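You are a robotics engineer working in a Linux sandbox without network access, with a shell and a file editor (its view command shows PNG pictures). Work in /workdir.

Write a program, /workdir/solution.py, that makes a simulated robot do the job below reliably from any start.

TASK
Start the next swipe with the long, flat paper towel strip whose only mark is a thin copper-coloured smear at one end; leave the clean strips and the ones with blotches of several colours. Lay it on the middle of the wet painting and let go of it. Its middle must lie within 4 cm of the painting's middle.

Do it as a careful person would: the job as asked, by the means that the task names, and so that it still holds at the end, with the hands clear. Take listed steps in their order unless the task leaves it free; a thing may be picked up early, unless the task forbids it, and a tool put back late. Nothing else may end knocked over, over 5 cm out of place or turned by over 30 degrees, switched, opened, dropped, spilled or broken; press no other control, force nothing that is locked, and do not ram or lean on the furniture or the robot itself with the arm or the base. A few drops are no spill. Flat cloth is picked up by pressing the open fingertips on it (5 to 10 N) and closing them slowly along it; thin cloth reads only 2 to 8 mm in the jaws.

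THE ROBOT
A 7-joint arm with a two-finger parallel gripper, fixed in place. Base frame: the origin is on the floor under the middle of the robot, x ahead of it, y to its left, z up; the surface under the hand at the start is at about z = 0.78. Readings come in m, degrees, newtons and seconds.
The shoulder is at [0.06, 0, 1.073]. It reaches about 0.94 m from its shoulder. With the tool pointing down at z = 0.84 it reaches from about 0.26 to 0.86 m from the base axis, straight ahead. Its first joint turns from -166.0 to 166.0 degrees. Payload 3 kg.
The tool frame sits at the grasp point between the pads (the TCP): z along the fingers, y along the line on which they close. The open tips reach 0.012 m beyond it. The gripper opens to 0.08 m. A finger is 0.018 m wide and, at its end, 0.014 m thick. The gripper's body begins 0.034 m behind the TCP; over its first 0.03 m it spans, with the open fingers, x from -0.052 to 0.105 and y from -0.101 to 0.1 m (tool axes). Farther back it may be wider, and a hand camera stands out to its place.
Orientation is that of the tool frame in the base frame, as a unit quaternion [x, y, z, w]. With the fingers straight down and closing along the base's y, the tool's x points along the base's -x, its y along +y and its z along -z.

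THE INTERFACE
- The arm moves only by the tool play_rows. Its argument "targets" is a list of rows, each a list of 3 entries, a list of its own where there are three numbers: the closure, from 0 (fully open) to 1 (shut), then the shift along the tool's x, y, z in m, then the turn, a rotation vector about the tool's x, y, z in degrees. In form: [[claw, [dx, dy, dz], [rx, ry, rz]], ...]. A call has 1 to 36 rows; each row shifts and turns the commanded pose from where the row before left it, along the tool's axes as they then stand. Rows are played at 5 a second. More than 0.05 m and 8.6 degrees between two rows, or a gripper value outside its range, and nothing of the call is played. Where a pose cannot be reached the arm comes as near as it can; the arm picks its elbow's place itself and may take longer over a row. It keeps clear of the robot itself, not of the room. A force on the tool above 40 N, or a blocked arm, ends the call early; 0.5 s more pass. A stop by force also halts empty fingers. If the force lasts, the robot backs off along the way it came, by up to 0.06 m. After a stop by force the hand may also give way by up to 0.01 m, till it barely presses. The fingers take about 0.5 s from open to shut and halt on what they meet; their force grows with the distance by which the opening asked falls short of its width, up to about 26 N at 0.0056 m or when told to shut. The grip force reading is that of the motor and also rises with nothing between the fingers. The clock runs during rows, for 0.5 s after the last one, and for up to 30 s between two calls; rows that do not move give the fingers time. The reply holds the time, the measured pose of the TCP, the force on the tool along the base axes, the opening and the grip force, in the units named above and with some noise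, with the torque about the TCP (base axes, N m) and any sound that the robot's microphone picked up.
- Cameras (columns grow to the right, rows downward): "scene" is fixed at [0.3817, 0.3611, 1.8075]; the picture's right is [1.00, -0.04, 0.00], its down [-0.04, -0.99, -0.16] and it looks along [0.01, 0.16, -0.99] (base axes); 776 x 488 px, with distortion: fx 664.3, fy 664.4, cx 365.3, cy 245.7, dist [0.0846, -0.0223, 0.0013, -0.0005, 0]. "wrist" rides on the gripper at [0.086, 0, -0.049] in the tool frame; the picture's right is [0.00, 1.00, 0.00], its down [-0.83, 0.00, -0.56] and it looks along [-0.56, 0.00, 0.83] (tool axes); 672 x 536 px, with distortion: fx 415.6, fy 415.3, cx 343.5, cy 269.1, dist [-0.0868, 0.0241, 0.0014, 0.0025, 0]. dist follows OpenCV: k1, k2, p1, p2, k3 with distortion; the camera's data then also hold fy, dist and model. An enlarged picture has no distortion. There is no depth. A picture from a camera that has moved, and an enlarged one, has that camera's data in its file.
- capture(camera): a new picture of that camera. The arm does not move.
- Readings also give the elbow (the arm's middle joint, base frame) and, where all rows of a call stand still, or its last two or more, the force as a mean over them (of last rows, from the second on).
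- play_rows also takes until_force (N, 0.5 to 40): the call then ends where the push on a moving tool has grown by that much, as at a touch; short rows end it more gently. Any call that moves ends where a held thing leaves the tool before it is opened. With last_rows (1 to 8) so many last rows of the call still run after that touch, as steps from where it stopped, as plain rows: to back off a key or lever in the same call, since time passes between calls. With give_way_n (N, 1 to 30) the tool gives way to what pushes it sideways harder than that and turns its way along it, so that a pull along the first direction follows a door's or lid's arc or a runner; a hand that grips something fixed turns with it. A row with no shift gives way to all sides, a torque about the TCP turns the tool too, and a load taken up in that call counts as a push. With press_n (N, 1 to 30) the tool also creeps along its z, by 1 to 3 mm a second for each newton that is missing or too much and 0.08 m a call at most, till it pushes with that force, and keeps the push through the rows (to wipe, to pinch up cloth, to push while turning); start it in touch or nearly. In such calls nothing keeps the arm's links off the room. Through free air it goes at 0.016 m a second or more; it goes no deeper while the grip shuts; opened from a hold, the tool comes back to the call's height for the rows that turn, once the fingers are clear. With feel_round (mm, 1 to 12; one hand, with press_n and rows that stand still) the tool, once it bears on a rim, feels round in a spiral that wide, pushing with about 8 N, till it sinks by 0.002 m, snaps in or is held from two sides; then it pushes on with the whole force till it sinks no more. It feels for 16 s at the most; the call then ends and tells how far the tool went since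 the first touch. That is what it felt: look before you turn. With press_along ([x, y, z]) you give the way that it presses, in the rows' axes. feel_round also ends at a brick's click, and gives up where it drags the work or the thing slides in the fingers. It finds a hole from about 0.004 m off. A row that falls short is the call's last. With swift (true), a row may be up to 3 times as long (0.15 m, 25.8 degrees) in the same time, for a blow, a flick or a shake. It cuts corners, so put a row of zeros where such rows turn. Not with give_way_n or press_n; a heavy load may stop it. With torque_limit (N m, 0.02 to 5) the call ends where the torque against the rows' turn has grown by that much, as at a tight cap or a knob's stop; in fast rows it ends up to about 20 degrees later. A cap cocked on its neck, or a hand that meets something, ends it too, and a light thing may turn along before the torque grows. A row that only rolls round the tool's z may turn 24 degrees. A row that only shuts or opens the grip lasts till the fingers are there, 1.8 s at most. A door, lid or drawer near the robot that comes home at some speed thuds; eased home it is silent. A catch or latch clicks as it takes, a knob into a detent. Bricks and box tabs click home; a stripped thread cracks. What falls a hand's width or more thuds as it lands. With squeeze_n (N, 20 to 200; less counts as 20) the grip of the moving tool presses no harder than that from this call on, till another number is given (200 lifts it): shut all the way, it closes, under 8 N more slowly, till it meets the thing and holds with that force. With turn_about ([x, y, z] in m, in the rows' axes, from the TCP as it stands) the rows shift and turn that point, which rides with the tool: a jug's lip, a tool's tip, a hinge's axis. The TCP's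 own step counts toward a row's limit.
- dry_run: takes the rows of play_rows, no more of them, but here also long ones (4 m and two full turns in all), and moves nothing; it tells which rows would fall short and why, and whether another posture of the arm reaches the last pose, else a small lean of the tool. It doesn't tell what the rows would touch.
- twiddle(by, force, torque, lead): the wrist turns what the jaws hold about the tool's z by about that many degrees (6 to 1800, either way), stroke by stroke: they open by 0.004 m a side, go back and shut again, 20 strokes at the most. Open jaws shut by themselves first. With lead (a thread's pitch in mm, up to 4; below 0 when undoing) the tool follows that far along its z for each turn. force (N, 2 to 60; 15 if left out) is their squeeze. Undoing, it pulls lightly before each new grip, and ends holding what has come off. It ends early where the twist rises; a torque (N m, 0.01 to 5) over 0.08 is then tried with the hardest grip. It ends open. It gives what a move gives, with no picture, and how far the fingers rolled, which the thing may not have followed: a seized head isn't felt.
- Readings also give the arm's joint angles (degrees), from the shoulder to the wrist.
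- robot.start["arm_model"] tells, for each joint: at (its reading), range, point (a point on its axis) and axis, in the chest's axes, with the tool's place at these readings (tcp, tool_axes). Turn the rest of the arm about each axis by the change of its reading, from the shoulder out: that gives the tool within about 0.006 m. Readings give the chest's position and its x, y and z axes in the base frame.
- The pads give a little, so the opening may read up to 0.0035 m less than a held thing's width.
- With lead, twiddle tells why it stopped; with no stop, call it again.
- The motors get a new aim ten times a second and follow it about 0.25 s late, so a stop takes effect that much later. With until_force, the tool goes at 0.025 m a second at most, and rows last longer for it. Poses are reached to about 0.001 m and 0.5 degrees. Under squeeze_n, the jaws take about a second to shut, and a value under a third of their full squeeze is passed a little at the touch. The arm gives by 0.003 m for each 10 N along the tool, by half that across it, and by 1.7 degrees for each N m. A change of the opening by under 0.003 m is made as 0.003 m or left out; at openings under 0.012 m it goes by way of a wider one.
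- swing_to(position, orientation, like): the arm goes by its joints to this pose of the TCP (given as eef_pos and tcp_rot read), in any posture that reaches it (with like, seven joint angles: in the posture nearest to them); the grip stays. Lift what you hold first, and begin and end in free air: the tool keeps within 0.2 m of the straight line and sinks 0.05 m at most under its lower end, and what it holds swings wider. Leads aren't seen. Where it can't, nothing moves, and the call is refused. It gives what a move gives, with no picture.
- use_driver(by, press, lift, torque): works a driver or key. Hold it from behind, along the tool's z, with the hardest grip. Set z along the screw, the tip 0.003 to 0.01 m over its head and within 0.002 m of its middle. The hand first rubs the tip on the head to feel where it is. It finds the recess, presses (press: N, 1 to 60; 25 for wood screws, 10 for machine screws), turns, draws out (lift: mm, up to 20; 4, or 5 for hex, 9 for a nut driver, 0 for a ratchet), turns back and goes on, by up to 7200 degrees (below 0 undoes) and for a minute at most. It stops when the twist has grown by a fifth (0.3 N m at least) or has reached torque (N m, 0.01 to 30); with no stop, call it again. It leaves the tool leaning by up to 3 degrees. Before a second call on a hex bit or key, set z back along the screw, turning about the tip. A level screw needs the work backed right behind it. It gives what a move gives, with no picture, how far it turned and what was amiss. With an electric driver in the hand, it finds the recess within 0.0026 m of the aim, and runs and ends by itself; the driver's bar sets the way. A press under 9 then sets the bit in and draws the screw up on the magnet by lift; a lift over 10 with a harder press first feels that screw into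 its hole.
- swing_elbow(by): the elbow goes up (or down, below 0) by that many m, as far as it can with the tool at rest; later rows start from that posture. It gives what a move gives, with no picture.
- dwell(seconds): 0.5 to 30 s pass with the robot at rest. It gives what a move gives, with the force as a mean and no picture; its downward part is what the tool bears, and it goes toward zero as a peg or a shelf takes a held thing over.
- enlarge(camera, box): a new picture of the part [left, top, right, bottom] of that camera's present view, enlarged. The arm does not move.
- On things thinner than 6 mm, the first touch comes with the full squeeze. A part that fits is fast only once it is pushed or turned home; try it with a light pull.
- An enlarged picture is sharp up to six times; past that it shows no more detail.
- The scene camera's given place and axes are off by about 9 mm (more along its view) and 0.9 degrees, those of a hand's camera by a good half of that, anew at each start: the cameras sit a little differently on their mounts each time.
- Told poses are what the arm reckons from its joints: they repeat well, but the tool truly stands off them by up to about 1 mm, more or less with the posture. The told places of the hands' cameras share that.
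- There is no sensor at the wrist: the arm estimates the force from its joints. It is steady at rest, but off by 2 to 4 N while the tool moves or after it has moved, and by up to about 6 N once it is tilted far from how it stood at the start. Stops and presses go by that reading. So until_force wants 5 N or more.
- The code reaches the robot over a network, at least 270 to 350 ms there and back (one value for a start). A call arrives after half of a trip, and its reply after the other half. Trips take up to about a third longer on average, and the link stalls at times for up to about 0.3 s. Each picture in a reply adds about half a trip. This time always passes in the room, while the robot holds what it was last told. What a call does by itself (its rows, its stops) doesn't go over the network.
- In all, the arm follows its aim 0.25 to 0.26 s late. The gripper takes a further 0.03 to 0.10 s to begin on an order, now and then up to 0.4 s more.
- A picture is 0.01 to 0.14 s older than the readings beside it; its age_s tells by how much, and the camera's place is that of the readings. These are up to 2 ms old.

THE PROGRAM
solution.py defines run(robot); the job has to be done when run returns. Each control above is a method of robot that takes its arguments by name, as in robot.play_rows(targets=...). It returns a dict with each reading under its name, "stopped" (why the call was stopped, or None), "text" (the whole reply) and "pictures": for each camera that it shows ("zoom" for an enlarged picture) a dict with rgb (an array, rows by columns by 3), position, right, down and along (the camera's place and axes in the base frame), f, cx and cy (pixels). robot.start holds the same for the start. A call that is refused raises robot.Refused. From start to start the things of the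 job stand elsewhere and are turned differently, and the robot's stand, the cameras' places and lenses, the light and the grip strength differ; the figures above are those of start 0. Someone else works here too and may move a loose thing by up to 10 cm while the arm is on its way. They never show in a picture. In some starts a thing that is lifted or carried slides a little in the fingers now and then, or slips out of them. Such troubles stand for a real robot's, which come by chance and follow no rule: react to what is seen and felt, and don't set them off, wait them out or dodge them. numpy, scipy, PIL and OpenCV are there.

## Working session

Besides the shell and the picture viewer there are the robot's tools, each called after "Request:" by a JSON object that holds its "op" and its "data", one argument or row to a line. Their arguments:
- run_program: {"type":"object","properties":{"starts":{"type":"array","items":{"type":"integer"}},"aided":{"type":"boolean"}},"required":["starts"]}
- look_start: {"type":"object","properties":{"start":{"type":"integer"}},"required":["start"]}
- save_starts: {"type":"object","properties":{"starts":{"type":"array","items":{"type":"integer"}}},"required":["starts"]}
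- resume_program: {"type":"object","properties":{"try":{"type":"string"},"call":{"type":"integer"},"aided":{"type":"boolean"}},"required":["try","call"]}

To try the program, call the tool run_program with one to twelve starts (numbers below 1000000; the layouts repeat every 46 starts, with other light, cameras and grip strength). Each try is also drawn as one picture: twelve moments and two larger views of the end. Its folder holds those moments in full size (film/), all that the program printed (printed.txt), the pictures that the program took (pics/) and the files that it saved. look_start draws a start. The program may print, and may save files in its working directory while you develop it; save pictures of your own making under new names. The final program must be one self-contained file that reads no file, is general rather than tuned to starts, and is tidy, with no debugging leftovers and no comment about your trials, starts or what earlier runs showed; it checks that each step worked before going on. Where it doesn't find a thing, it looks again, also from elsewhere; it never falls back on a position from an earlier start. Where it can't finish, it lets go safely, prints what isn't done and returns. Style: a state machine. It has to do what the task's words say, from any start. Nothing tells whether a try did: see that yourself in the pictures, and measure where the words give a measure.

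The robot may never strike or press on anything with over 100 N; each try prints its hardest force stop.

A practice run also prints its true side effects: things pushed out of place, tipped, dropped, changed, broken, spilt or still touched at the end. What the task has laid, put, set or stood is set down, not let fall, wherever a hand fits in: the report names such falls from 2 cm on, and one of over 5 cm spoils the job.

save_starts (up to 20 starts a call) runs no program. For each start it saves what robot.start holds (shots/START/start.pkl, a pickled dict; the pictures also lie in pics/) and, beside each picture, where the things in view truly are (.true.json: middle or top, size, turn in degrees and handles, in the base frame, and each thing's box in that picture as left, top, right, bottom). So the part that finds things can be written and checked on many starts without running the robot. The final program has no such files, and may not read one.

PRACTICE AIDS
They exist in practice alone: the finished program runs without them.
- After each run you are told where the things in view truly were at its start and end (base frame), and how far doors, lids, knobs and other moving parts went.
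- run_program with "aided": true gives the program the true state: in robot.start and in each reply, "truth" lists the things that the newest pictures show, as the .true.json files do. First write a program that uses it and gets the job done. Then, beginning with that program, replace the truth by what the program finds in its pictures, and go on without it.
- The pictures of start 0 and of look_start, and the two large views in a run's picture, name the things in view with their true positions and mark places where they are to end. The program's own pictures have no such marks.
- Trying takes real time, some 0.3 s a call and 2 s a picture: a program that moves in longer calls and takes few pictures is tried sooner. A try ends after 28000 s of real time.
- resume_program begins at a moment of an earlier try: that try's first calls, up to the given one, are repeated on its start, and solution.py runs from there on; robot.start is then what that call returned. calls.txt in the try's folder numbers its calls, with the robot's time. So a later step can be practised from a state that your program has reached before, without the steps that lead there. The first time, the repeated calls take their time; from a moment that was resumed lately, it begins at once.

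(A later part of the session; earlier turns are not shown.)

```bash
cd /workdir && sed -n 360,720p dev/main.py
```

```text
    on_table = np.where(paper, 1.0, -0.6) * (seen & ~inside(after.places, old, CANVAS_SIZE))

    before = TopView(reference.picture, canvas_z, old_centre, -turn, *grid)
    after = TopView(picture, canvas_z, centre, 0.0, *grid)
    canvas = inside(after.places, painting, CANVAS_SIZE)
    seen = before.seen & after.seen
    brighter, warmer = colour_change(before, after, seen & canvas)
    paper = ((np.abs(brighter) > 0.04) | (np.abs(warmer) > 0.02)) & after.pale()
    on_canvas = np.where(paper, 1.0, -0.6) * seen
    return after, np.where(canvas, on_canvas, on_table)


def find_moved_strip(view, evidence, expected):
    """The strip-sized box with the most evidence near the expected places, and its paper."""
    length, width = np.array(STRIP_SIZE) / view.step

    def scorer(paper, doubt):
        spills_over = np.maximum(box_mean(paper, 1.3 * length, 2.5 * width) - 0.1, 0)
        return box_mean(paper - doubt, 0.9 * length, 0.85 * width) - 3 * spills_over

    away = np.min([np.linalg.norm(view.places - place, axis=2) for place in expected], axis=0)
    layers = [evidence, 8 * np.maximum(away - 0.15, 0)]
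    box = best_boxes(view, layers, np.arange(-90, 90, 3), scorer)[0]
    if box.score < 0.1:
        return None, None
    solid = ndimage.binary_fill_holes(ndimage.binary_closing(evidence > 0, iterations=2))
    solid = ndimage.binary_opening(solid, iterations=4)
    paper = view.places[solid & inside(view.places, box, STRIP_SIZE, 0.015)]
    if len(paper) < 0.35 * length * width:
        return None, None
    along = np.percentile((paper - paper.mean(0)) @ heading(box.yaw), [2, 98]).mean()
    return outward(box._replace(centre=paper.mean(0) + along * heading(box.yaw))), paper


# Matching pictures

def matching_places(first, second, usable, radius):
    """The places of the same spots in two top views of one grid, as far as they move as one."""
    a, b = (cv2.GaussianBlur(view.log.mean(2), (0, 0), 1.0) for view in (first, second))
    half, far = 12, int(radius / first.step)
    inner = [ndimage.minimum_filter(mask, 2 * half + 3, mode="constant")
             for mask in (usable & first.seen, second.seen)]
    corners = cv2.goodFeaturesToTrack(a, 120, 0.003, 8, mask=inner[0].astype(np.uint8), blockSize=7)
    if corners is None:
        return None
    b, allowed = np.pad(b, far + half, "edge"), np.pad(inner[1], far)
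    pairs = []
    for col, row in corners[:, 0].astype(int):
        patch = a[row - half:row + half + 1, col - half:col + half + 1]
        around = b[row:row + 2 * (far + half) + 1, col:col + 2 * (far + half) + 1]
        match = cv2.matchTemplate(around, patch, cv2.TM_CCOEFF_NORMED)
        shown = allowed[row:row + 2 * far + 1, col:col + 2 * far + 1]
        _, peak, _, (u, v) = cv2.minMaxLoc(match * shown)
        if peak > 0.85 and 0 < u < 2 * far and 0 < v < 2 * far:
            du, dv = (np.clip(0.5 * (m[0] - m[2]) / min(m[0] - 2 * m[1] + m[2], -1e-6), -1, 1)
                      for m in (match[v, u - 1:u + 2], match[v - 1:v + 2, u]))
            pairs.append([[col, row], [col + u + du - far, row + v + dv - far]])
    if len(pairs) < 6:
        return None
    cells = np.ascontiguousarray(np.float32(pairs).swapaxes(0, 1))
    motion, inliers = cv2.estimateAffinePartial2D(*cells, ransacReprojThreshold=0.004 / first.step)
    if motion is None or inliers.sum() < 6 or abs(np.hypot(*motion[0, :2]) - 1) > 0.12:
        return None
    return first.place(cells[:, inliers[:, 0] > 0])


def follow_painting(old_picture, old, picture, z):
    """Where the painting of an earlier picture is now, from whatever part of it shows."""
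    views = [TopView(p, z, old.centre, old.yaw, 0.7, 0.0015) for p in (old_picture, picture)]
    places = matching_places(*views, inside(views[0].places, old, CANVAS_SIZE), MAX_SHIFT + 0.03)
    if places is None:
        return None
    if np.median(np.linalg.norm(places[1] - places[0], axis=1)) < 0.002:
        return old
    middles = places.mean(1)
    before, after = (places - middles[:, None]) @ [1, 1j]
    turn = np.degrees(np.angle(np.vdot(before, after)))
    offset = old.centre - middles[0]
    centre = middles[1] + np.linalg.norm(offset) * heading(bearing(offset) + turn)
    return Box(centre, old.yaw + turn, old.score)


def tie_pictures(scene, wrist, painting, centre, on_canvas):
    """Spots on the canvas, or on the table, that both cameras show."""
    z = TABLE_Z + CANVAS_HEIGHT * on_canvas
    views = [TopView(picture, z, centre, 0.0, 0.6, 0.0015) for picture in (scene, wrist)]
    if on_canvas:
        usable = inside(views[0].places, painting, CANVAS_SIZE)
    else:
        usable = ~inside(views[0].places, painting, CANVAS_SIZE, 0.03)
    places = matching_places(*views, usable, 0.07)
    if places is None:
        return None
    return Tie(scene.data, wrist.data, scene.project(at_height(places[0], z)),
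               wrist.project(at_height(places[1], z)), on_canvas)


def finger_column(pictures):
    """The column midway between the two finger pads, which are dark in all the wrist pictures."""
    brightest = np.max([p.rgb.max(2) / np.percentile(p.rgb, 90) for p in pictures], axis=0)
    dark = brightest[int(FINGER_ROW * len(brightest)):] < 0.42
    labels, count = ndimage.label(ndimage.binary_opening(dark, iterations=4))
    if count < 2:
        return None
    areas = np.bincount(labels.ravel())[1:]
    pads = np.argsort(-areas)[:2]
    if areas[pads[1]] < 0.6 * areas[pads[0]]:
        return None
    left, right = sorted((np.nonzero(labels == pad + 1)[1] for pad in pads), key=np.mean)
    return (np.percentile(left, 98) + np.percentile(right, 2)) / 2


def calibrate(ties, wrist, tcp, column):
    """The cameras' mounting errors and the canvas's height that make the ties agree.

    `column` is where the point `tcp` shows in the picture `wrist`, if that is known.
    """
    spread = np.r_[0.009, 0.009, 0.018, np.radians([0.9] * 3),
                   [0.004] * 3, np.radians([0.5] * 3), 0.01]

    def misfit(scaled):
        x = scaled * spread
        gaps = []
        for tie in ties:
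            z = TABLE_Z + (CANVAS_HEIGHT + x[12]) * tie.on_canvas
            gaps.append(Picture(tie.scene, x[:6]).on_plane(tie.scene_pixels, z)
                        - Picture(tie.wrist, x[6:12]).on_plane(tie.wrist_pixels, z))
        gaps = np.concatenate(gaps).ravel() / 0.001
        aside = 0.0 if column is None else Picture(wrist.data, x[6:12]).project(tcp)[0] - column
        return np.r_[np.sign(gaps) * np.sqrt(np.log1p(gaps ** 2)) / 2, aside / 1.5, scaled]

    x = least_squares(misfit, np.zeros(13)).x * spread
    return x[:6], x[6:12], CANVAS_HEIGHT + x[12]


# The robot

class CannotFinish(Exception):
    """The job has to be given up; the text says why."""


class StripLost(Exception):
    """The strip has left the fingers somewhere between two places."""

    def __init__(self, start, end):
        super().__init__("the strip has slipped out of the fingers")
        self.places = np.linspace(start, end, 8)


def orientation(pose):
    """The fingers point down, leaning by `tilt` toward `yaw`, and close across that direction."""
    return Rotation.from_euler("ZY", [pose.yaw, 180 - pose.tilt], degrees=True)


def to_polar(pose):
    """A pose as its radius and angle about the shoulder, its height, its twist and its tilt."""
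    angle = bearing(pose.place - SHOULDER)
    return np.array([distance(pose.place, SHOULDER), angle, pose.z, wrap(pose.yaw - angle),
                     pose.tilt])


def from_polar(radius, angle, z, twist, tilt):
    return Pose(SHOULDER + radius * heading(angle), z, angle + twist, tilt)


class Arm:
    """Moves and pictures in terms of the base frame."""

    def __init__(self, robot):
        self.robot = robot
        self.reading = robot.start
        self.opening = FULL_OPENING
        self.holding = False
        self.fixes = {"scene": np.zeros(6), "wrist": np.zeros(6)}

    @property
    def position(self):
        return np.array(self.reading["eef_pos"])

    @property
    def rotation(self):
        return Rotation.from_quat(self.reading["tcp_rot"])

    @property
    def pose(self):
        _, y_axis, z_axis = self.rotation.as_matrix().T
        yaw = bearing(y_axis) - 90
        tilt = np.degrees(np.arctan2(z_axis[:2] @ heading(yaw), -z_axis[2]))
        return Pose(self.position[:2], self.position[2], yaw, tilt)

    def row(self, shift=(0, 0, 0), turn=(0, 0, 0)):
        closure = 1 - self.opening / FULL_OPENING
        return [float(closure), [float(v) for v in shift], [float(v) for v in turn]]

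    def play(self, rows, **options):
        """Plays the rows and tells why they were stopped, if they were."""
        for first in range(0, len(rows), 36):
            start = self.pose.place
            self.reading = self.robot.play_rows(targets=rows[first:first + 36], **options)
            if self.holding and self.reading["opening"] < HELD_OPENING:
                self.holding = False
                raise StripLost(start, self.pose.place)
            if self.reading["stopped"]:
                break
        return self.reading["stopped"]

    def row_between(self, position, rotation, pose):
        back = rotation.inv()
        return self.row(back.apply(at_height(pose.place, pose.z) - position),
                        (back * orientation(pose)).as_rotvec(degrees=True))

    def rows_to(self, pose, speed):
        """Rows that lead to the pose on an arc about the shoulder, easing in and out."""
        start = to_polar(self.pose)
        change = to_polar(pose) - start
        change[1] = wrap(change[1])
        radius = start[0] + max(change[0], 0)
        length = np.linalg.norm(change[:3] * [1, np.radians(radius), 1])
        turn = np.hypot(change[1] + change[3], change[4])
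        count = int(max(length / (0.2 * speed), turn / 8)) + 1
        rows, position, rotation = [], self.position, self.rotation
        for share in np.r_[np.arange(count) + 0.5, count] / count:
            step = from_polar(*(start + share * change))
            rows.append(self.row_between(position, rotation, step))
            position, rotation = at_height(step.place, step.z), orientation(step)
        return rows

    def move(self, pose, speed=0.22):
        for _ in range(2):
            stopped = self.play(self.rows_to(pose, speed))
            if distance(self.position, at_height(pose.place, pose.z)) < 0.012:
                return
        raise CannotFinish(f"the arm did not get where it had to ({stopped or 'out of reach'})")

    def rise(self, z, speed=0.15):
        if self.position[2] < z - 0.005:
            self.move(self.within_reach(self.pose._replace(z=z)), speed)

    def reaches(self, pose):
        """Whether the pose can be reached with a little to spare."""
        place = pose.place + 0.005 * heading(bearing(pose.place - SHOULDER))
        row = self.row_between(self.position, self.rotation, pose._replace(place=place))
        return "would fall short" not in self.robot.dry_run(targets=[row])["text"]

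    def within_reach(self, pose):
        """The pose, drawn in toward the shoulder as far as needed."""
        for _ in range(15):
            if distance(pose.place, SHOULDER) < 0.7 or self.reaches(pose):
                break
            pose = pose._replace(place=pose.place - 0.012 * heading(bearing(pose.place - SHOULDER)))
        return pose

    def touch(self, pose):
        """Sinks toward and past the pose until the tips bear; tells whether that was near it."""
        for _ in range(3):
            stopped = self.play(self.rows_to(pose._replace(z=pose.z - 0.012), 0.015), until_force=5)
            if self.position[2] < pose.z + 0.004:
                return bool(stopped)
        return self.position[2] < pose.z + 0.008

    def finger_rows(self, opening, count):
        rows = []
        for self.opening in np.linspace(self.opening, opening, count + 1)[1:]:
            rows.append(self.row())
        return rows

    def shut(self, pressing):
        """Shuts the fingers slowly, if wanted with the tips pressed on the surface."""
        rows = [self.row()] * (4 if pressing else 1) + self.finger_rows(0.0, 11)
        self.play(rows + [self.row()] * 2, **({"press_n": PINCH_FORCE} if pressing else {}))

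    def release(self):
        self.holding = False
        self.play(self.finger_rows(0.056, 5))

    def capture(self, camera):
        data = self.robot.capture(camera=camera)["pictures"][camera]
        if camera == "wrist":
            data = dict(data, clear_rows=FINGER_ROW)
        return Picture(data, self.fixes[camera])

    def enlarge(self, places):
        """An enlarged scene picture of the part of the table that holds these places."""
        scene = Picture(self.robot.start["pictures"]["scene"], self.fixes["scene"])
        pixels = scene.project(at_height(places, TABLE_Z))
        low = np.clip(pixels.min(0), 0, scene.size - 100)
        high = np.clip(pixels.max(0), low + 100, scene.size)
        reply = self.robot.enlarge(camera="scene", box=[int(v) for v in (*low, *high)])
        return Picture(reply["pictures"]["zoom"], self.fixes["scene"])


# The job

class State(Enum):
    SURVEY = auto()
    EXAMINE = auto()
    MEASURE = auto()
    APPROACH = auto()
    PINCH = auto()
    CARRY = auto()
    LAY = auto()
    PUT_BACK = auto()
    INSPECT = auto()
    DONE = auto()


Reference = namedtuple("Reference", "pose picture painting strip")
MAX_VISITS = 7


class Job:
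    """Each state is a method that does one step, checks it and names the next state."""

    def __init__(self, robot):
        self.arm = Arm(robot)
        self.visits = Counter()
        scene = Picture(robot.start["pictures"]["scene"], np.zeros(6))
        self.work_bearing = bearing(scene.on_plane(scene.middle, TABLE_Z)[0] - SHOULDER)
        self.canvas_z = TABLE_Z + CANVAS_HEIGHT
        self.height_error = 0.0     # felt heights less seen ones
        self.painting = None
        self.strip = None
        self.other_strips = []
        self.park_side = -1
        self.reference = None       # the scene camera's view from before the strip was touched
        self.wrist_references = []
        self.paper = None           # the places that a creased strip covers
        self.expected = []          # where the hand has last left the strip
        self.regrips = 0            # grips tried on the creased strip since it was last held
        self.lead = PINCH_LEAD
        self.landing = None

    def run(self):
        steps = {State.SURVEY: self.survey, State.EXAMINE: self.examine,
                 State.MEASURE: self.measure, State.APPROACH: self.approach,
                 State.PINCH: self.pinch, State.CARRY: self.carry, State.LAY: self.lay,
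                 State.PUT_BACK: self.put_back, State.INSPECT: self.inspect}
        state = State.SURVEY
        while state is not State.DONE:
            self.visits[state] += 1
            if self.visits[state] > MAX_VISITS:
                raise CannotFinish(self.trouble(state))
            try:
                state = steps[state]()
            except StripLost as slip:
                print("The strip has slipped out of the fingers.")
                self.expected = slip.places
                state = State.INSPECT

    def trouble(self, state):
        if not (self.painting and self.strip):
            return f"the {'strip' if self.painting else 'painting'} was not found"
        return f"the step '{state.name.lower()}' keeps failing"

    def park(self):
        """Draws the open hand out of the scene camera's view of the work."""
        self.arm.rise(TABLE_Z + 0.15)
        self.arm.opening = FULL_OPENING
        yaw = self.work_bearing + 40 * self.park_side
        self.arm.move(Pose(SHOULDER + 0.32 * heading(yaw), TRAVEL_Z, yaw))
```

```bash
cd /workdir && sed -n 720,1010p dev/main.py
```

```text
    def survey(self):
        """Finds the painting and the strips; every further visit looks from somewhere else."""
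        look = self.visits[State.SURVEY]
        camera = "wrist" if 3 <= look <= 5 else "scene"
        if camera == "wrist":
            yaw = self.work_bearing + (0, 30, -30)[look - 3]
            self.arm.move(Pose(SHOULDER + 0.34 * heading(yaw), TRAVEL_Z + 0.1, yaw, 5))
        elif look > 1:
            self.park_side = 1 if look == 6 else -1
            self.park()
        picture = self.arm.capture(camera)
        self.painting = find_painting(picture, self.canvas_z) or self.painting
        if not self.strip:
            view = TopView(picture, TABLE_Z, SHOULDER + 0.5 * heading(self.work_bearing), 0.0,
                           1.3, 0.0025)
            self.other_strips = fit_strips(view, np.arange(-90, 90, 2), 5)
            for index, strip in enumerate(self.other_strips):
                if camera == "scene":
                    picture = self.arm.enlarge(circle(strip.centre, 0.19))
                if smear_distance(picture, strip, self.painting) < SMEAR_GAP:
                    self.strip = self.other_strips.pop(index)
                    break
        if self.painting and self.strip:
            return State.MEASURE
        return State.EXAMINE if self.painting and look > 1 else State.SURVEY

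    def examine(self):
        """Looks at each strip from close by, for a smear that did not show from afar.

        If none touches a smear, the right one is a single strip that has been shifted off its
        smear, or else the one whose end the painting hides.
        """
        self.other_strips.sort(key=lambda strip: distance(strip.centre, self.painting.centre))
        suspects = []
        for index, rough in enumerate(self.other_strips):
            picture = self.look_at(rough, 0.22)
            others = [other for other in self.other_strips if other is not rough]
            strip = follow_strip(picture, rough, others)
            if not strip:
                continue
            gap = smear_distance(picture, strip, self.painting)
            if inside(strip_ends(strip), self.painting, CANVAS_SIZE, SMEAR_GAP).any():
                gap = min(gap, MAX_SHIFT)
            if gap < SMEAR_GAP or (gap < SMEAR_GAP + MAX_SHIFT and strip.score > FLAT_SCORE):
                suspects.append((gap, index, strip))
            if gap < SMEAR_GAP:
                break
        if not suspects:
            return State.SURVEY
        _, index, self.strip = min(suspects)
        del self.other_strips[index]
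        return State.MEASURE

    def overview(self):
        home = self.reference.strip if self.reference else self.strip
        return self.arm.enlarge(np.r_[circle(home.centre, 0.2), circle(self.painting.centre, 0.3)])

    def look_at(self, strip, height):
        place = strip.centre - 0.05 * heading(strip.yaw)
        self.arm.move(self.arm.within_reach(Pose(place, TABLE_Z + height, strip.yaw)))
        return self.arm.capture("wrist")

    def see_strip(self, picture):
        return follow_strip(picture, self.strip, self.other_strips)

    def measure(self):
        """Calibrates the cameras against each other and measures the painting with them."""
        look = self.visits[State.MEASURE]
        if look > 2:
            self.park_side *= -1
        self.park()
        parked, scene = self.arm.pose, self.overview()
        self.painting = find_painting(scene, self.canvas_z) or self.painting
        away = bearing(self.painting.centre - SHOULDER)
        yaw = away + np.sign(wrap(away - self.strip.yaw)) * (45 - 15 * look)
        place = self.painting.centre - 0.16 * heading(yaw)
        self.arm.move(self.arm.within_reach(Pose(place, TRAVEL_Z, yaw, 5)))
        far_pose, far = self.arm.pose, self.arm.capture("wrist")
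        near = self.look_at(self.strip, 0.19 + 0.03 * look)
        ties = [tie_pictures(scene, far, self.painting, self.painting.centre, True),
                tie_pictures(scene, near, self.painting, self.strip.centre, False),
                tie_pictures(scene, far, self.painting, place, False)]
        now = follow_painting(scene, self.painting, self.overview(), self.canvas_z)
        if not (ties[0] and any(ties[1:])) or (now and now is not self.painting):
            return State.MEASURE
        fixes = self.arm.fixes
        fixes["scene"], fixes["wrist"], height = calibrate(
            [tie for tie in ties if tie], near, self.arm.position, finger_column([far, near]))
        self.canvas_z = TABLE_Z + height
        scene = Picture(scene.data, fixes["scene"])
        near, far = (Picture(picture.data, fixes["wrist"]) for picture in (near, far))
        painting, earlier = find_painting(scene, self.canvas_z), self.see_strip(scene)
        strip = self.see_strip(near) or earlier
        if not (painting and strip):
            return State.MEASURE
        self.painting, self.strip = painting, strip
        self.reference = Reference(parked, scene, painting, earlier or strip)
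        self.wrist_references = [Reference(self.arm.pose, near, painting, strip),
                                 Reference(far_pose, far, painting, strip)]
        return State.APPROACH

    def approach(self):
        """Checks from close by that the strip still lies where the hand is going."""
        strip = self.see_strip(self.look_at(self.strip, 0.08))
        if strip and distance(strip.centre, self.strip.centre) < 0.012:
            self.strip = strip
            return State.PINCH
        strip = self.see_strip(self.look_at(self.strip, 0.25))
        if not strip:
            return State.MEASURE
        self.strip = strip
        return State.APPROACH

    def needed_lead(self):
        """How far the strip's middle must lie ahead of the fingers to get to the painting's."""
        return min(distance(self.painting.centre, SHOULDER) - LEANING_REACH, MAX_LEAD)

    def plan_grip(self, gap, best_lead):
        """A grip on a level spot of the strip, as near as can be to the best one."""
        strip = self.strip
        ahead, aside = heading(strip.yaw), heading(strip.yaw + 90)
        for lead in sorted(np.r_[best_lead, np.linspace(-MAX_LEAD, MAX_LEAD, 17)],
                           key=lambda lead: abs(lead - best_lead)):
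            place = strip.centre - lead * ahead
            if self.paper is not None:
                band = self.paper[np.abs((self.paper - place) @ ahead) < 0.012]
                if len(band) < 100:
                    continue
                place = place + np.percentile((band - place) @ aside, [3, 97]).mean() * aside
            tips = place + np.outer([-0.04, 0, 0.04], aside)
            if inside(place, self.painting, CANVAS_SIZE, 0.01):
                surface, clearance = self.canvas_z, max(gap, PAINT_GAP)
            elif not inside(tips, self.painting, CANVAS_SIZE, 0.025).any():
                surface, clearance = TABLE_Z, gap
            else:
                continue
            pose = Pose(place, surface + self.height_error + TIP_LENGTH + clearance, strip.yaw)
            if distance(place, SHOULDER) < UPRIGHT_REACH:
                return Grip(pose, lead, pressing=clearance == 0)
            pose = pose._replace(z=pose.z + 0.002, tilt=18)
            if clearance > 0 and self.arm.reaches(pose):
                return Grip(pose, lead, pressing=False)
        raise CannotFinish("the strip lies where the fingers cannot pinch it")

    def hang(self):
        """The height above a surface at which the held strip is clear of it."""
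        return 0.085 + abs(self.lead)

    def pinch(self):
        """Pinches the strip across its width, checks that it alone comes up, and lifts it."""
        gap, lead = FLAT_GRIP
        if self.paper is not None:
            gap, lead = CREASED_GRIPS[self.regrips % len(CREASED_GRIPS)]
            self.regrips += 1
        grip, self.lead, pressing = self.plan_grip(gap, max(lead, self.needed_lead()))
        self.expected = [self.strip.centre]
        self.arm.opening = PINCH_OPENING if pressing else RIDGE_OPENING
        if distance(self.arm.pose.place, grip.place) > 0.06:
            self.arm.move(self.arm.within_reach(grip._replace(z=self.canvas_z + 0.08)))
        above = self.arm.within_reach(grip._replace(z=grip.z + 0.035))
        self.arm.move(above, 0.12)
        before = self.arm.capture("wrist")
        self.arm.move(grip._replace(z=grip.z + 0.009) if pressing else grip, 0.06)
        if pressing and not self.arm.touch(grip):
            return self.missed("The fingers did not meet the table where it was expected.")
        self.arm.shut(pressing)
        if pressing:
            self.height_error += self.arm.position[2] - grip.z
        self.arm.move(above, 0.08)
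        if self.arm.reading["opening"] < HELD_OPENING:
            return self.missed("The pinch did not take the strip.")
        on_table = grip.z < self.canvas_z
        if on_table and underlay_lifted(before, self.arm.capture("wrist"), self.strip):
            self.arm.move(grip._replace(z=grip.z + 0.005), 0.06)
            self.arm.release()
            return self.missed("The pinch took the drip pad too.")
        self.arm.holding, self.regrips = True, 0
        self.arm.rise(self.canvas_z + self.hang(), 0.1)
        return State.CARRY

    def missed(self, why):
        """The state after a failed pinch, which depends on whether the strip is still flat."""
        print(why)
        if self.paper is None:
            self.arm.rise(TABLE_Z + 0.08)
            self.arm.opening = FULL_OPENING
            strip = self.see_strip(self.look_at(self.strip, 0.25))
            if strip and strip.score > FLAT_SCORE:
                self.strip = strip
                return State.APPROACH
        return State.INSPECT

    def landing_pose(self, middle, z, yaw, tilt):
        """Where the hand lets go so that the strip's middle comes to lie at `middle`."""
        lean = np.radians(tilt)
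        lowest = max(TIP_LENGTH, BODY_CORNER[0] * np.sin(lean) - BODY_CORNER[1] * np.cos(lean))
        return Pose(middle - self.lead * heading(yaw),
                    z + self.height_error + lowest + RELEASE_GAP, yaw, tilt)

    def hover(self):
        """Goes above the landing, offset so that a long hanging end is drawn out as it sinks."""
        offset = np.sign(self.lead) * 1.5 * max(abs(self.lead) - PINCH_LEAD, 0)
        above = self.landing._replace(place=self.landing.place + offset * heading(self.landing.yaw),
                                      z=self.canvas_z + self.hang())
        self.arm.move(self.arm.within_reach(above), 0.11)

    def carry(self):
        """Brings the strip over the painting's middle and checks that this has not moved."""
        yaw = bearing(self.painting.centre - SHOULDER)
        options = ((20, 0), (25, 0), (25, 0.008), (25, 0.016), (25, 0.024), (33, 0.018), (33, 0.03))
        poses = (self.landing_pose(self.painting.centre - short * heading(yaw), self.canvas_z,
                                   yaw, tilt) for tilt, short in options)
        self.landing = next(filter(self.arm.reaches, poses), None)
        if self.landing is None:
            if self.lead < self.needed_lead() - 0.01:
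                return State.PUT_BACK
            raise CannotFinish("the painting's middle is out of reach")
        self.hover()
        painting = self.see_painting(self.reference, self.overview())
        if painting is None:
            self.arm.move(self.arm.pose._replace(place=self.reference.strip.centre), 0.11)
            picture = self.overview()
            painting = (self.see_painting(self.reference, picture)
                        or find_painting(picture, self.canvas_z))
            if painting is None:
                return State.CARRY
            self.hover()
        moved = distance(painting.centre, self.painting.centre) > 0.006
        self.painting = painting
        return State.CARRY if moved else State.LAY

    def see_painting(self, reference, picture):
        return follow_painting(reference.picture, reference.painting, picture, self.canvas_z)

    def lay(self):
        """Lowers the strip until it rests, opens the fingers and lifts them off it."""
        self.arm.move(self.landing, 0.035)
        self.arm.release()
        self.expected = [self.landing.place + self.lead * heading(self.landing.yaw)]
        back = self.landing.place - 0.04 * heading(self.landing.yaw)
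        self.arm.move(self.landing._replace(place=back, z=self.landing.z + 0.1), 0.12)
        return State.INSPECT

    def put_back(self):
        """Lays the strip where it came from, to be gripped anew or to be left there."""
        home = self.reference.strip
        self.arm.rise(self.canvas_z + self.hang(), 0.1)
        self.landing = self.landing_pose(home.centre, TABLE_Z, home.yaw, 0)
        self.hover()
        return self.lay()

    def second_looks(self):
        """Each reference with a new picture from the same place, the scene camera's first."""
        self.park()
        yield self.reference, self.overview()
        for reference in self.wrist_references:
            self.arm.move(reference.pose)
            yield reference, self.arm.capture("wrist")

    def inspect(self):
        """Measures where the strip has come to lie."""
        for reference, picture in self.second_looks():
            painting = (self.see_painting(reference, picture)
                        or find_painting(picture, self.canvas_z) or self.painting)
            self.painting = painting
            evidence = paper_evidence(reference, picture, painting, self.canvas_z)
            strip, paper = find_moved_strip(*evidence, self.expected)
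            if strip:
                self.strip, self.paper = strip, paper
                miss = distance(strip.centre, painting.centre)
                print(f"The strip's middle lies {100 * miss:.1f} cm from the painting's middle.")
                return State.DONE if miss < TOLERANCE - 0.006 else State.PINCH
        raise CannotFinish("the strip was not found again")

    def let_go(self):
        """Sets down what is held, if that can be done, and clears the hand."""
        for step in (self.put_back, self.arm.release):
            if self.arm.holding:
                self.attempt(step)
        self.attempt(self.park)

    def attempt(self, step):
        try:
            step()
        except (CannotFinish, StripLost, self.arm.robot.Refused) as trouble:
            print(f"While clearing up: {trouble}.")


def run(robot):
    job = Job(robot)
```

```bash
cd /workdir && sed -n 1005,1020p dev/main.py; python - <<'E'
import ast,re,collections
src=open('dev/main.py').read()
t=ast.parse(src)
names=[]
for n in ast.walk(t):
    if isinstance(n,(ast.FunctionDef,ast.ClassDef)): names.append(n.name)
for n in t.body:
    if isinstance(n,ast.Assign):
        for x in n.targets:
            if isinstance(x,ast.Name): names.append(x.id)
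    if isinstance(n,(ast.Import,ast.ImportFrom)):
        for a in n.names: names.append(a.asname or a.name)
for n in names:
    if len(re.findall(r'\b'+re.escape(n)+r'\b',src))<2: print('unused',n)
attrs=set(re.findall(r'self\.(\w+) =',src))
for a in attrs:
    if len(re.findall(r'\.'+a+r'\b',src))<2: print('unused attr',a)
E
ls runs | tail -8; ls runs/021* | head -30
```

```text
        except (CannotFinish, StripLost, self.arm.robot.Refused) as trouble:
            print(f"While clearing up: {trouble}.")


def run(robot):
    job = Job(robot)
    try:
        job.run()
        print("Done: the strip lies on the middle of the painting and the hand is clear.")
    except (CannotFinish, robot.Refused) as trouble:
        job.let_go()
        print(f"Not done: the strip is not known to lie on the painting's middle, as {trouble}.")
019_start24
020_start24
021_start113
021_start122
021_start48
021_start55
021_start61
021_start74
runs/021_start113:
calls.txt
ev1.pkl
film
film.png
log.txt
pics
printed.txt
solution.py

runs/021_start122:
calls.txt
ev1.pkl
film
film.png
log.txt
pics
printed.txt
solution.py

runs/021_start48:
calls.txt
ev1.pkl
film
film.png
log.txt
pics
printed.txt
solution.py
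```

```bash
cd /workdir && for s in 122 113 48; do echo == $s; cat runs/021_start$s/log.txt | cut -c1-220 | head -40; done; cp dev/main.py solution.py
```

```text
== 122
  smear [0.5383 0.1941] 0.42 0.0768
  smear [ 0.4008 -0.1184] 0.42 inf
survey t 0.0 [0.4779 0.0822 0.9854] op 0.08 P (array([0.9012, 0.0125]), 1.0, 0.8) S None cz 0.8200 he 0.0000 lead 0.017  
  smear [ 0.3908 -0.0159] 1.19 0.1729
  smear [0.4608 0.1966] 0.75 0.004
survey t 10.2 [ 0.3208 -0.1847  1.0697] op 0.08 P (array([0.9004, 0.0129]), 1.0, 0.79) S (array([0.4608, 0.1966]), -8.0, 0.75) cz 0.8200 he 0.0000 lead 0.017  
  match 98  match 40  match 10  match 119  column 332.0
measure t 29.0 [0.4107 0.2021 0.9992] op 0.08 P (array([0.9002, 0.0265]), 1.0, 0.83) S (array([0.4541, 0.2137]), -7.5, 0.85) cz 0.8175 he 0.0000 lead 0.017  {'scene': array([ 0.0002,  0.0002, -0.0125,  0.0105,  0.007 , -
approach t 36.4 [0.4039 0.2207 0.8601] op 0.08 P (array([0.9002, 0.0265]), 1.0, 0.83) S (array([0.4531, 0.2138]), -7.5, 0.69) cz 0.8175 he 0.0000 lead 0.017  
  bluer 0 False
pinch t 52.3 [0.4351 0.215  0.9203] op 0.0017 P (array([0.9002, 0.0265]), 1.0, 0.83) S (array([0.4531, 0.2138]), -7.5, 0.69) cz 0.8175 he 0.0000 lead 0.017  
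  match 56carry t 59.1 [0.8841 0.0272 0.9189] op 0.0017 P (array([0.9002, 0.0265]), 1.0, 0.83) S (array([0.4531, 0.2138]), -7.5, 0.69) cz 0.8175 he 0.0000 lead 0.017 Pose(place=array([0.8832, 0.0259]), z=np.float64(0.841
lay t 66.9 [0.8435 0.0245 0.9424] op 0.0559 P (array([0.9002, 0.0265]), 1.0, 0.83) S (array([0.4531, 0.2138]), -7.5, 0.69) cz 0.8175 he 0.0000 lead 0.017  
  match 62inspect t 71.0 [ 0.3229 -0.1876  1.0718] op 0.0798 P (array([0.9002, 0.0265]), 1.0, 0.83) S (array([0.9041, 0.032 ]), 0.0, 0.92) cz 0.8175 he 0.0000 lead 0.017  
== 113
  smear [ 0.3886 -0.1071] 1.16 inf
  smear [0.4586 0.1079] 0.82 0.0048
survey t 0.0 [ 0.3584 -0.1439  1.0464] op 0.0799 P (array([ 0.9053, -0.0333]), -14.0, 0.85) S (array([0.4586, 0.1079]), -8.0, 0.82) cz 0.8200 he 0.0000 lead 0.017  
  match 77  match 46  match 17  match 120  column 364.0
measure t 21.5 [0.4089 0.1146 0.9981] op 0.0799 P (array([ 0.9021, -0.0236]), -14.0, 0.84) S (array([0.4627, 0.1154]), -7.5, 0.81) cz 0.8213 he 0.0000 lead 0.017  {'scene': array([-0.01  ,  0.0004,  0.0075,  0.0025,  0.0
approach t 29.1 [0.4119 0.122  0.8602] op 0.0799 P (array([ 0.9021, -0.0236]), -14.0, 0.84) S (array([0.4627, 0.1154]), -7.0, 0.68) cz 0.8213 he 0.0000 lead 0.017  
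  bluer 0 False
pinch t 56.0 [0.4446 0.1178 0.9229] op 0.0022 P (array([ 0.9021, -0.0236]), -14.0, 0.84) S (array([0.4627, 0.1154]), -7.0, 0.68) cz 0.8213 he 0.0004 lead 0.017  
  match 30carry t 62.5 [ 0.8868 -0.0219  0.9239] op 0.0022 P (array([ 0.9021, -0.0236]), -14.0, 0.84) S (array([0.4627, 0.1154]), -7.0, 0.68) cz 0.8213 he 0.0004 lead 0.017 Pose(place=array([ 0.8851, -0.0231]), z=np.floa
lay t 71.8 [ 0.8441 -0.0219  0.9462] op 0.0562 P (array([ 0.9021, -0.0236]), -14.0, 0.84) S (array([0.4627, 0.1154]), -7.0, 0.68) cz 0.8213 he 0.0004 lead 0.017  
  match 75inspect t 76.4 [ 0.2891 -0.2216  1.0684] op 0.0799 P (array([ 0.9021, -0.0236]), -14.0, 0.84) S (array([ 0.9069, -0.0158]), -15.0, 0.9) cz 0.8213 he 0.0004 lead 0.017  
== 48
  smear [ 0.3324 -0.193 ] 1.15 0.1736
  smear [ 0.5324 -0.0855] 0.83 0.0049
survey t 0.0 [ 0.1863 -0.3794  0.9661] op 0.0801 P (array([ 0.7833, -0.4807]), -46.0, 0.78) S (array([ 0.5324, -0.0855]), -52.0, 0.83) cz 0.8200 he 0.0000 lead 0.017  
  match 96  match 52  match None  match 120  column 329.0
measure t 21.6 [ 0.5008 -0.0469  0.9989] op 0.0801 P (array([ 0.7857, -0.497 ]), -47.0, 0.8) S (array([ 0.5416, -0.0973]), -53.0, 0.83) cz 0.8205 he 0.0000 lead 0.017  {'scene': array([-0.0045,  0.0107, -0.0108,  0.0011,
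approach t 29.4 [ 0.5116 -0.0573  0.8603] op 0.0801 P (array([ 0.7857, -0.497 ]), -47.0, 0.8) S (array([ 0.543 , -0.0975]), -52.0, 0.68) cz 0.8205 he 0.0000 lead 0.017  
  bluer 0 False
pinch t 45.5 [ 0.532  -0.0834  0.9222] op 0.0019 P (array([ 0.7857, -0.497 ]), -47.0, 0.8) S (array([ 0.543 , -0.0975]), -52.0, 0.68) cz 0.8205 he -0.0003 lead 0.017  
  match 55carry t 52.4 [ 0.7708 -0.4885  0.9229] op 0.0019 P (array([ 0.7857, -0.497 ]), -47.0, 0.8) S (array([ 0.543 , -0.0975]), -52.0, 0.68) cz 0.8205 he -0.0003 lead 0.017 Pose(place=array([ 0.7717, -0.4874]), z=np.f
lay t 61.2 [ 0.7393 -0.4644  0.9442] op 0.0558 P (array([ 0.7857, -0.497 ]), -47.0, 0.8) S (array([ 0.543 , -0.0975]), -52.0, 0.68) cz 0.8205 he -0.0003 lead 0.017  
  match 62inspect t 66.3 [ 0.1108 -0.3143  1.0729] op 0.0797 P (array([ 0.7857, -0.497 ]), -47.0, 0.8) S (array([ 0.7817, -0.4908]), -39.0, 0.94) cz 0.8205 he -0.0003 lead 0.017  
```

Request:
{"op": "run_program", "data": {
  "starts": [34,35,36,37,38,39,40,41,42,43,44,45],
  "aided": false
}}

```text
start 34: the program ran to its end; ended at 68 s after 29 calls; force stops 0; side effects: none; picture: runs/022_start34/film.png
truly, at the start (base frame, m): copper-stained paper strip middle [0.202, 0.436, 0.781], its own corners [[0.312, 0.477, 0.782], [0.272, 0.53, 0.782], [0.093, 0.394, 0.78], [0.133, 0.342, 0.787]], 100% lying open; wet painting middle [0.579, 0.624, 0.801], turned -129.0 degrees; used paper strip middle [0.215, 0.579, 0.783], its own corners [[0.235, 0.501, 0.782], [0.283, 0.534, 0.782], [0.194, 0.657, 0.782], [0.149, 0.626, 0.782]], 100% lying open; used paper strip middle [0.184, 0.649, 0.785], its own corners [[0.158, 0.576, 0.782], [0.224, 0.579, 0.782], [0.195, 0.652, 0.784], [0.137, 0.683, 0.787]],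 84% lying open; paper towel strip middle [0.304, 0.233, 0.78], its own corners [[0.372, 0.139, 0.78], [0.41, 0.185, 0.78], [0.236, 0.328, 0.78], [0.198, 0.281, 0.78]], 100% lying open
truly, at the end (base frame, m): copper-stained paper strip middle [0.581, 0.621, 0.826], its own corners [[0.687, 0.653, 0.821], [0.648, 0.706, 0.821], [0.477, 0.599, 0.822], [0.504, 0.54, 0.822]], 89% lying open; wet painting middle [0.579, 0.624, 0.801], turned -129.0 degrees; paper towel strip middle [0.304, 0.233, 0.78], its own corners [[0.372, 0.139, 0.78], [0.41, 0.185, 0.78], [0.236, 0.328, 0.78], [0.198, 0.281, 0.78]], 100% lying open; dial middle [0.58, -0.141, 0.828], turned to 0.0 degrees (shut 0.0, open 355.0); kitchen timer middle [0.58, -0.141, 0.797], turned 150.0 degrees; paper towel strip middle [0.618, 0.175, 0.785], its own corners [[0.732, 0.197, 0.791], [0.707, 0.251, 0.783], [0.504, 0.153, 0.78], [0.53, 0.099, 0.78]], 100% lying open; paper towel strip middle [0.613, 0.192, 0.781], its own corners [[0.686, 0.259, 0.781], [0.634, 0.289, 0.782], [0.54, 0.124, 0.78], [0.592, 0.094, 0.78]], 100% lying open; old paint brush middle [0.661, 0.15, 0.789], turned 42.0 degrees; paper towel strip middle [0.62, 0.193, 0.783], its own corners [[0.727, 0.238, 0.78], [0.691, 0.285, 0.783], [0.512, 0.148, 0.78], [0.549, 0.101, 0.782]], 100% lying open; paper towel strip middle [0.614, 0.201, 0.78], its own corners [[0.674, 0.268, 0.78], [0.618, 0.291, 0.782], [0.555, 0.133, 0.78], [0.61, 0.111, 0.78]], 100% lying open; paper towel strip middle [0.617, 0.201, 0.782], its own corners [[0.705, 0.276, 0.781], [0.656, 0.31, 0.781], [0.528, 0.125, 0.78], [0.578, 0.091, 0.78]], 100% lying open; ball stylus middle [0.656, 0.115, 0.786], turned 46.0 degrees; paper towel strip middle [0.629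, 0.202, 0.782], its own corners [[0.731, 0.259, 0.78], [0.689, 0.302, 0.781], [0.527, 0.146, 0.781], [0.569, 0.103, 0.782]], 100% lying open; paper towel strip middle [0.638, 0.212, 0.781], its own corners [[0.719, 0.295, 0.78], [0.667, 0.325, 0.782], [0.556, 0.129, 0.781], [0.608, 0.1, 0.781]], 100% lying open; ball stylus middle [0.693, 0.132, 0.785], turned 50.0 degrees; ball stylus middle [0.704, 0.132, 0.783], turned 49.0 degrees
truly, parts that move: dial turns from 0 (shut) to 355 (open) degrees: 0 at the start, 0 to 0 on the way, 0 at the end
The strip's middle lies 0.4 cm from the painting's middle.
Done: the strip lies on the middle of the painting and the hand is clear.

start 35: the program ran to its end; ended at 71 s after 31 calls; force stops 0; side effects: none; picture: runs/022_start35/film.png
truly, at the start (base frame, m): copper-stained paper strip middle [0.238, 0.542, 0.781], its own corners [[0.347, 0.584, 0.782], [0.307, 0.636, 0.782], [0.128, 0.5, 0.78], [0.169, 0.449, 0.787]], 100% lying open; wet painting middle [0.612, 0.698, 0.801], turned 38.0 degrees; paper towel strip middle [0.339, 0.339, 0.78], its own corners [[0.407, 0.245, 0.78], [0.445, 0.291, 0.78], [0.271, 0.434, 0.78], [0.233, 0.387, 0.78]], 100% lying open; used paper strip middle [0.251, 0.685, 0.783], its own corners [[0.271, 0.607, 0.782], [0.318, 0.64, 0.782], [0.229, 0.763, 0.782], [0.185, 0.732, 0.782]], 100% lying open
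truly, at the end (base frame, m): copper-stained paper strip middle [0.607, 0.698, 0.827], its own corners [[0.699, 0.758, 0.821], [0.646, 0.797, 0.821], [0.513, 0.648, 0.821], [0.559, 0.601, 0.83]], 90% lying open; wet painting middle [0.612, 0.698, 0.801], turned 38.0 degrees; dial middle [0.615, -0.035, 0.828], turned to 0.0 degrees (shut 0.0, open 355.0); kitchen timer middle [0.615, -0.035, 0.797], turned 150.0 degrees; paper towel strip middle [0.339, 0.339, 0.78], its own corners [[0.407, 0.245, 0.78], [0.445, 0.291, 0.78], [0.271, 0.434, 0.78], [0.233, 0.387, 0.78]], 100% lying open; paper towel strip middle [0.654, 0.281, 0.785], its own corners [[0.767, 0.303, 0.791], [0.742, 0.357, 0.783], [0.539, 0.259, 0.78], [0.566, 0.205, 0.78]], 100% lying open
truly, parts that move: dial turns from 0 (shut) to 355 (open) degrees: 0 at the start, 0 to 0 on the way, 0 at the end
The strip's middle lies 0.4 cm from the painting's middle.
Done: the strip lies on the middle of the painting and the hand is clear.

start 36: the program ran to its end; ended at 66 s after 30 calls; force stops 0; side effects: none; picture: runs/022_start36/film.png
truly, at the start (base frame, m): copper-stained paper strip middle [0.238, 0.471, 0.781], its own corners [[0.347, 0.513, 0.782], [0.307, 0.565, 0.782], [0.128, 0.429, 0.78], [0.169, 0.378, 0.787]], 100% lying open; wet painting middle [0.581, 0.687, 0.801], turned 52.0 degrees; paper towel strip middle [0.339, 0.269, 0.78], its own corners [[0.407, 0.174, 0.78], [0.445, 0.221, 0.78], [0.271, 0.363, 0.78], [0.233, 0.317, 0.78]], 100% lying open; torch igniter middle [-0.053, 0.689, 0.908], slid to -0.0 (shut 0.0, open 0.006); used paper strip middle [0.251, 0.615, 0.783], its own corners [[0.271, 0.536, 0.782], [0.318, 0.569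, 0.782], [0.229, 0.693, 0.782], [0.184, 0.661, 0.782]], 100% lying open; torch gas knob middle [-0.071, 0.707, 0.936], turned to 0.0 degrees (shut 0.0, open 90.0); used paper strip middle [0.219, 0.685, 0.785], its own corners [[0.193, 0.611, 0.782], [0.259, 0.615, 0.782], [0.231, 0.687, 0.784], [0.173, 0.718, 0.787]], 84% lying open; butane torch middle [-0.085, 0.721, 0.853], turned 135.0 degrees
truly, at the end (base frame, m): copper-stained paper strip middle [0.58, 0.682, 0.825], its own corners [[0.677, 0.736, 0.822], [0.628, 0.78, 0.821], [0.483, 0.639, 0.821], [0.523, 0.587, 0.821]], 89% lying open; wet painting middle [0.581, 0.687, 0.801], turned 52.0 degrees; paper towel strip middle [0.339, 0.269, 0.78], its own corners [[0.407, 0.174, 0.78], [0.445, 0.221, 0.78], [0.271, 0.363, 0.78], [0.233, 0.317, 0.78]], 100% lying open; dial middle [0.615, -0.106, 0.828], turned to 0.0 degrees (shut 0.0, open 355.0); kitchen timer middle [0.615, -0.106, 0.797], turned 150.0 degrees; paper towel strip middle [0.654, 0.21, 0.785], its own corners [[0.767, 0.232, 0.791], [0.742, 0.286, 0.783], [0.539, 0.188, 0.78], [0.566, 0.134, 0.78]], 100% lying open; paper towel strip middle [0.648, 0.227, 0.781], its own corners [[0.721, 0.295, 0.781], [0.669, 0.324, 0.782], [0.575, 0.159, 0.78], [0.627, 0.13, 0.78]], 100% lying open; paper towel strip middle [0.655, 0.228, 0.783], its own corners [[0.763, 0.273, 0.78], [0.726, 0.321, 0.783], [0.548, 0.184, 0.78], [0.584, 0.136, 0.782]], 100% lying open; paper towel strip middle [0.65, 0.236, 0.78], its own corners [[0.709, 0.304, 0.78], [0.654, 0.326, 0.782], [0.59, 0.168, 0.78], [0.646, 0.146, 0.78]], 100% lying open; paper towel strip middle [0.652, 0.236, 0.782], its own corners [[0.74, 0.312, 0.781], [0.691, 0.346, 0.781], [0.563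, 0.16, 0.78], [0.613, 0.126, 0.78]], 100% lying open; old paint brush middle [0.696, 0.185, 0.789], turned 42.0 degrees; ball stylus middle [0.691, 0.15, 0.786], turned 46.0 degrees; paper towel strip middle [0.665, 0.238, 0.782], its own corners [[0.766, 0.294, 0.78], [0.725, 0.337, 0.781], [0.563, 0.181, 0.781], [0.604, 0.138, 0.782]], 100% lying open
truly, parts that move: torch igniter slides from 0 (shut) to 6 (open) mm: -0 at the start, -0 to -0 on the way, -0 at the end; torch gas knob turns from 0 (shut) to 90 (open) degrees: 0 at the start, 0 to 0 on the way, 0 at the end; dial turns from 0 (shut) to 355 (open) degrees: 0 at the start, 0 to 0 on the way, 0 at the end
The strip's middle lies 0.4 cm from the painting's middle.
Done: the strip lies on the middle of the painting and the hand is clear.

start 37: the program ran to its end; ended at 72 s after 30 calls; force stops 0; side effects: none; picture: runs/022_start37/film.png
truly, at the start (base frame, m): copper-stained paper strip middle [0.308, 0.471, 0.781], its own corners [[0.418, 0.513, 0.782], [0.378, 0.565, 0.782], [0.199, 0.429, 0.78], [0.239, 0.378, 0.787]], 100% lying open; wet painting middle [0.692, 0.614, 0.801], turned -134.0 degrees; used paper strip middle [0.321, 0.615, 0.783], its own corners [[0.341, 0.536, 0.782], [0.389, 0.569, 0.782], [0.3, 0.693, 0.782], [0.255, 0.661, 0.782]], 100% lying open; used paper strip middle [0.29, 0.685, 0.785], its own corners [[0.264, 0.611, 0.782], [0.33, 0.615, 0.782], [0.301, 0.687, 0.784], [0.243, 0.718, 0.787]], 84% lying open; torch igniter middle [0.018, 0.689, 0.908], slid to -0.0 (shut 0.0, open 0.006); paper towel strip middle [0.41, 0.269, 0.78], its own corners [[0.478, 0.174, 0.78], [0.516, 0.221, 0.78], [0.342, 0.363, 0.78], [0.304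, 0.317, 0.78]], 100% lying open; torch gas knob middle [0.0, 0.707, 0.936], turned to 0.0 degrees (shut 0.0, open 90.0); butane torch middle [-0.014, 0.721, 0.853], turned 135.0 degrees
truly, at the end (base frame, m): copper-stained paper strip middle [0.693, 0.606, 0.825], its own corners [[0.802, 0.638, 0.822], [0.763, 0.692, 0.821], [0.587, 0.581, 0.821], [0.618, 0.524, 0.831]], 89% lying open; wet painting middle [0.692, 0.614, 0.801], turned -134.0 degrees; paper towel strip middle [0.41, 0.269, 0.78], its own corners [[0.478, 0.174, 0.78], [0.516, 0.221, 0.78], [0.342, 0.363, 0.78], [0.304, 0.317, 0.78]], 100% lying open; dial middle [0.686, -0.106, 0.828], turned to 0.0 degrees (shut 0.0, open 355.0); kitchen timer middle [0.686, -0.106, 0.797], turned 150.0 degrees
truly, parts that move: torch igniter slides from 0 (shut) to 6 (open) mm: -0 at the start, -0 to -0 on the way, -0 at the end; torch gas knob turns from 0 (shut) to 90 (open) degrees: 0 at the start, 0 to 0 on the way, 0 at the end; dial turns from 0 (shut) to 355 (open) degrees: 0 at the start, 0 to 0 on the way, 0 at the end
The strip's middle lies 1.2 cm from the painting's middle.
Done: the strip lies on the middle of the painting and the hand is clear.

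start 38: the program ran to its end; ended at 70 s after 30 calls; force stops 0; side effects: none; picture: runs/022_start38/film.png
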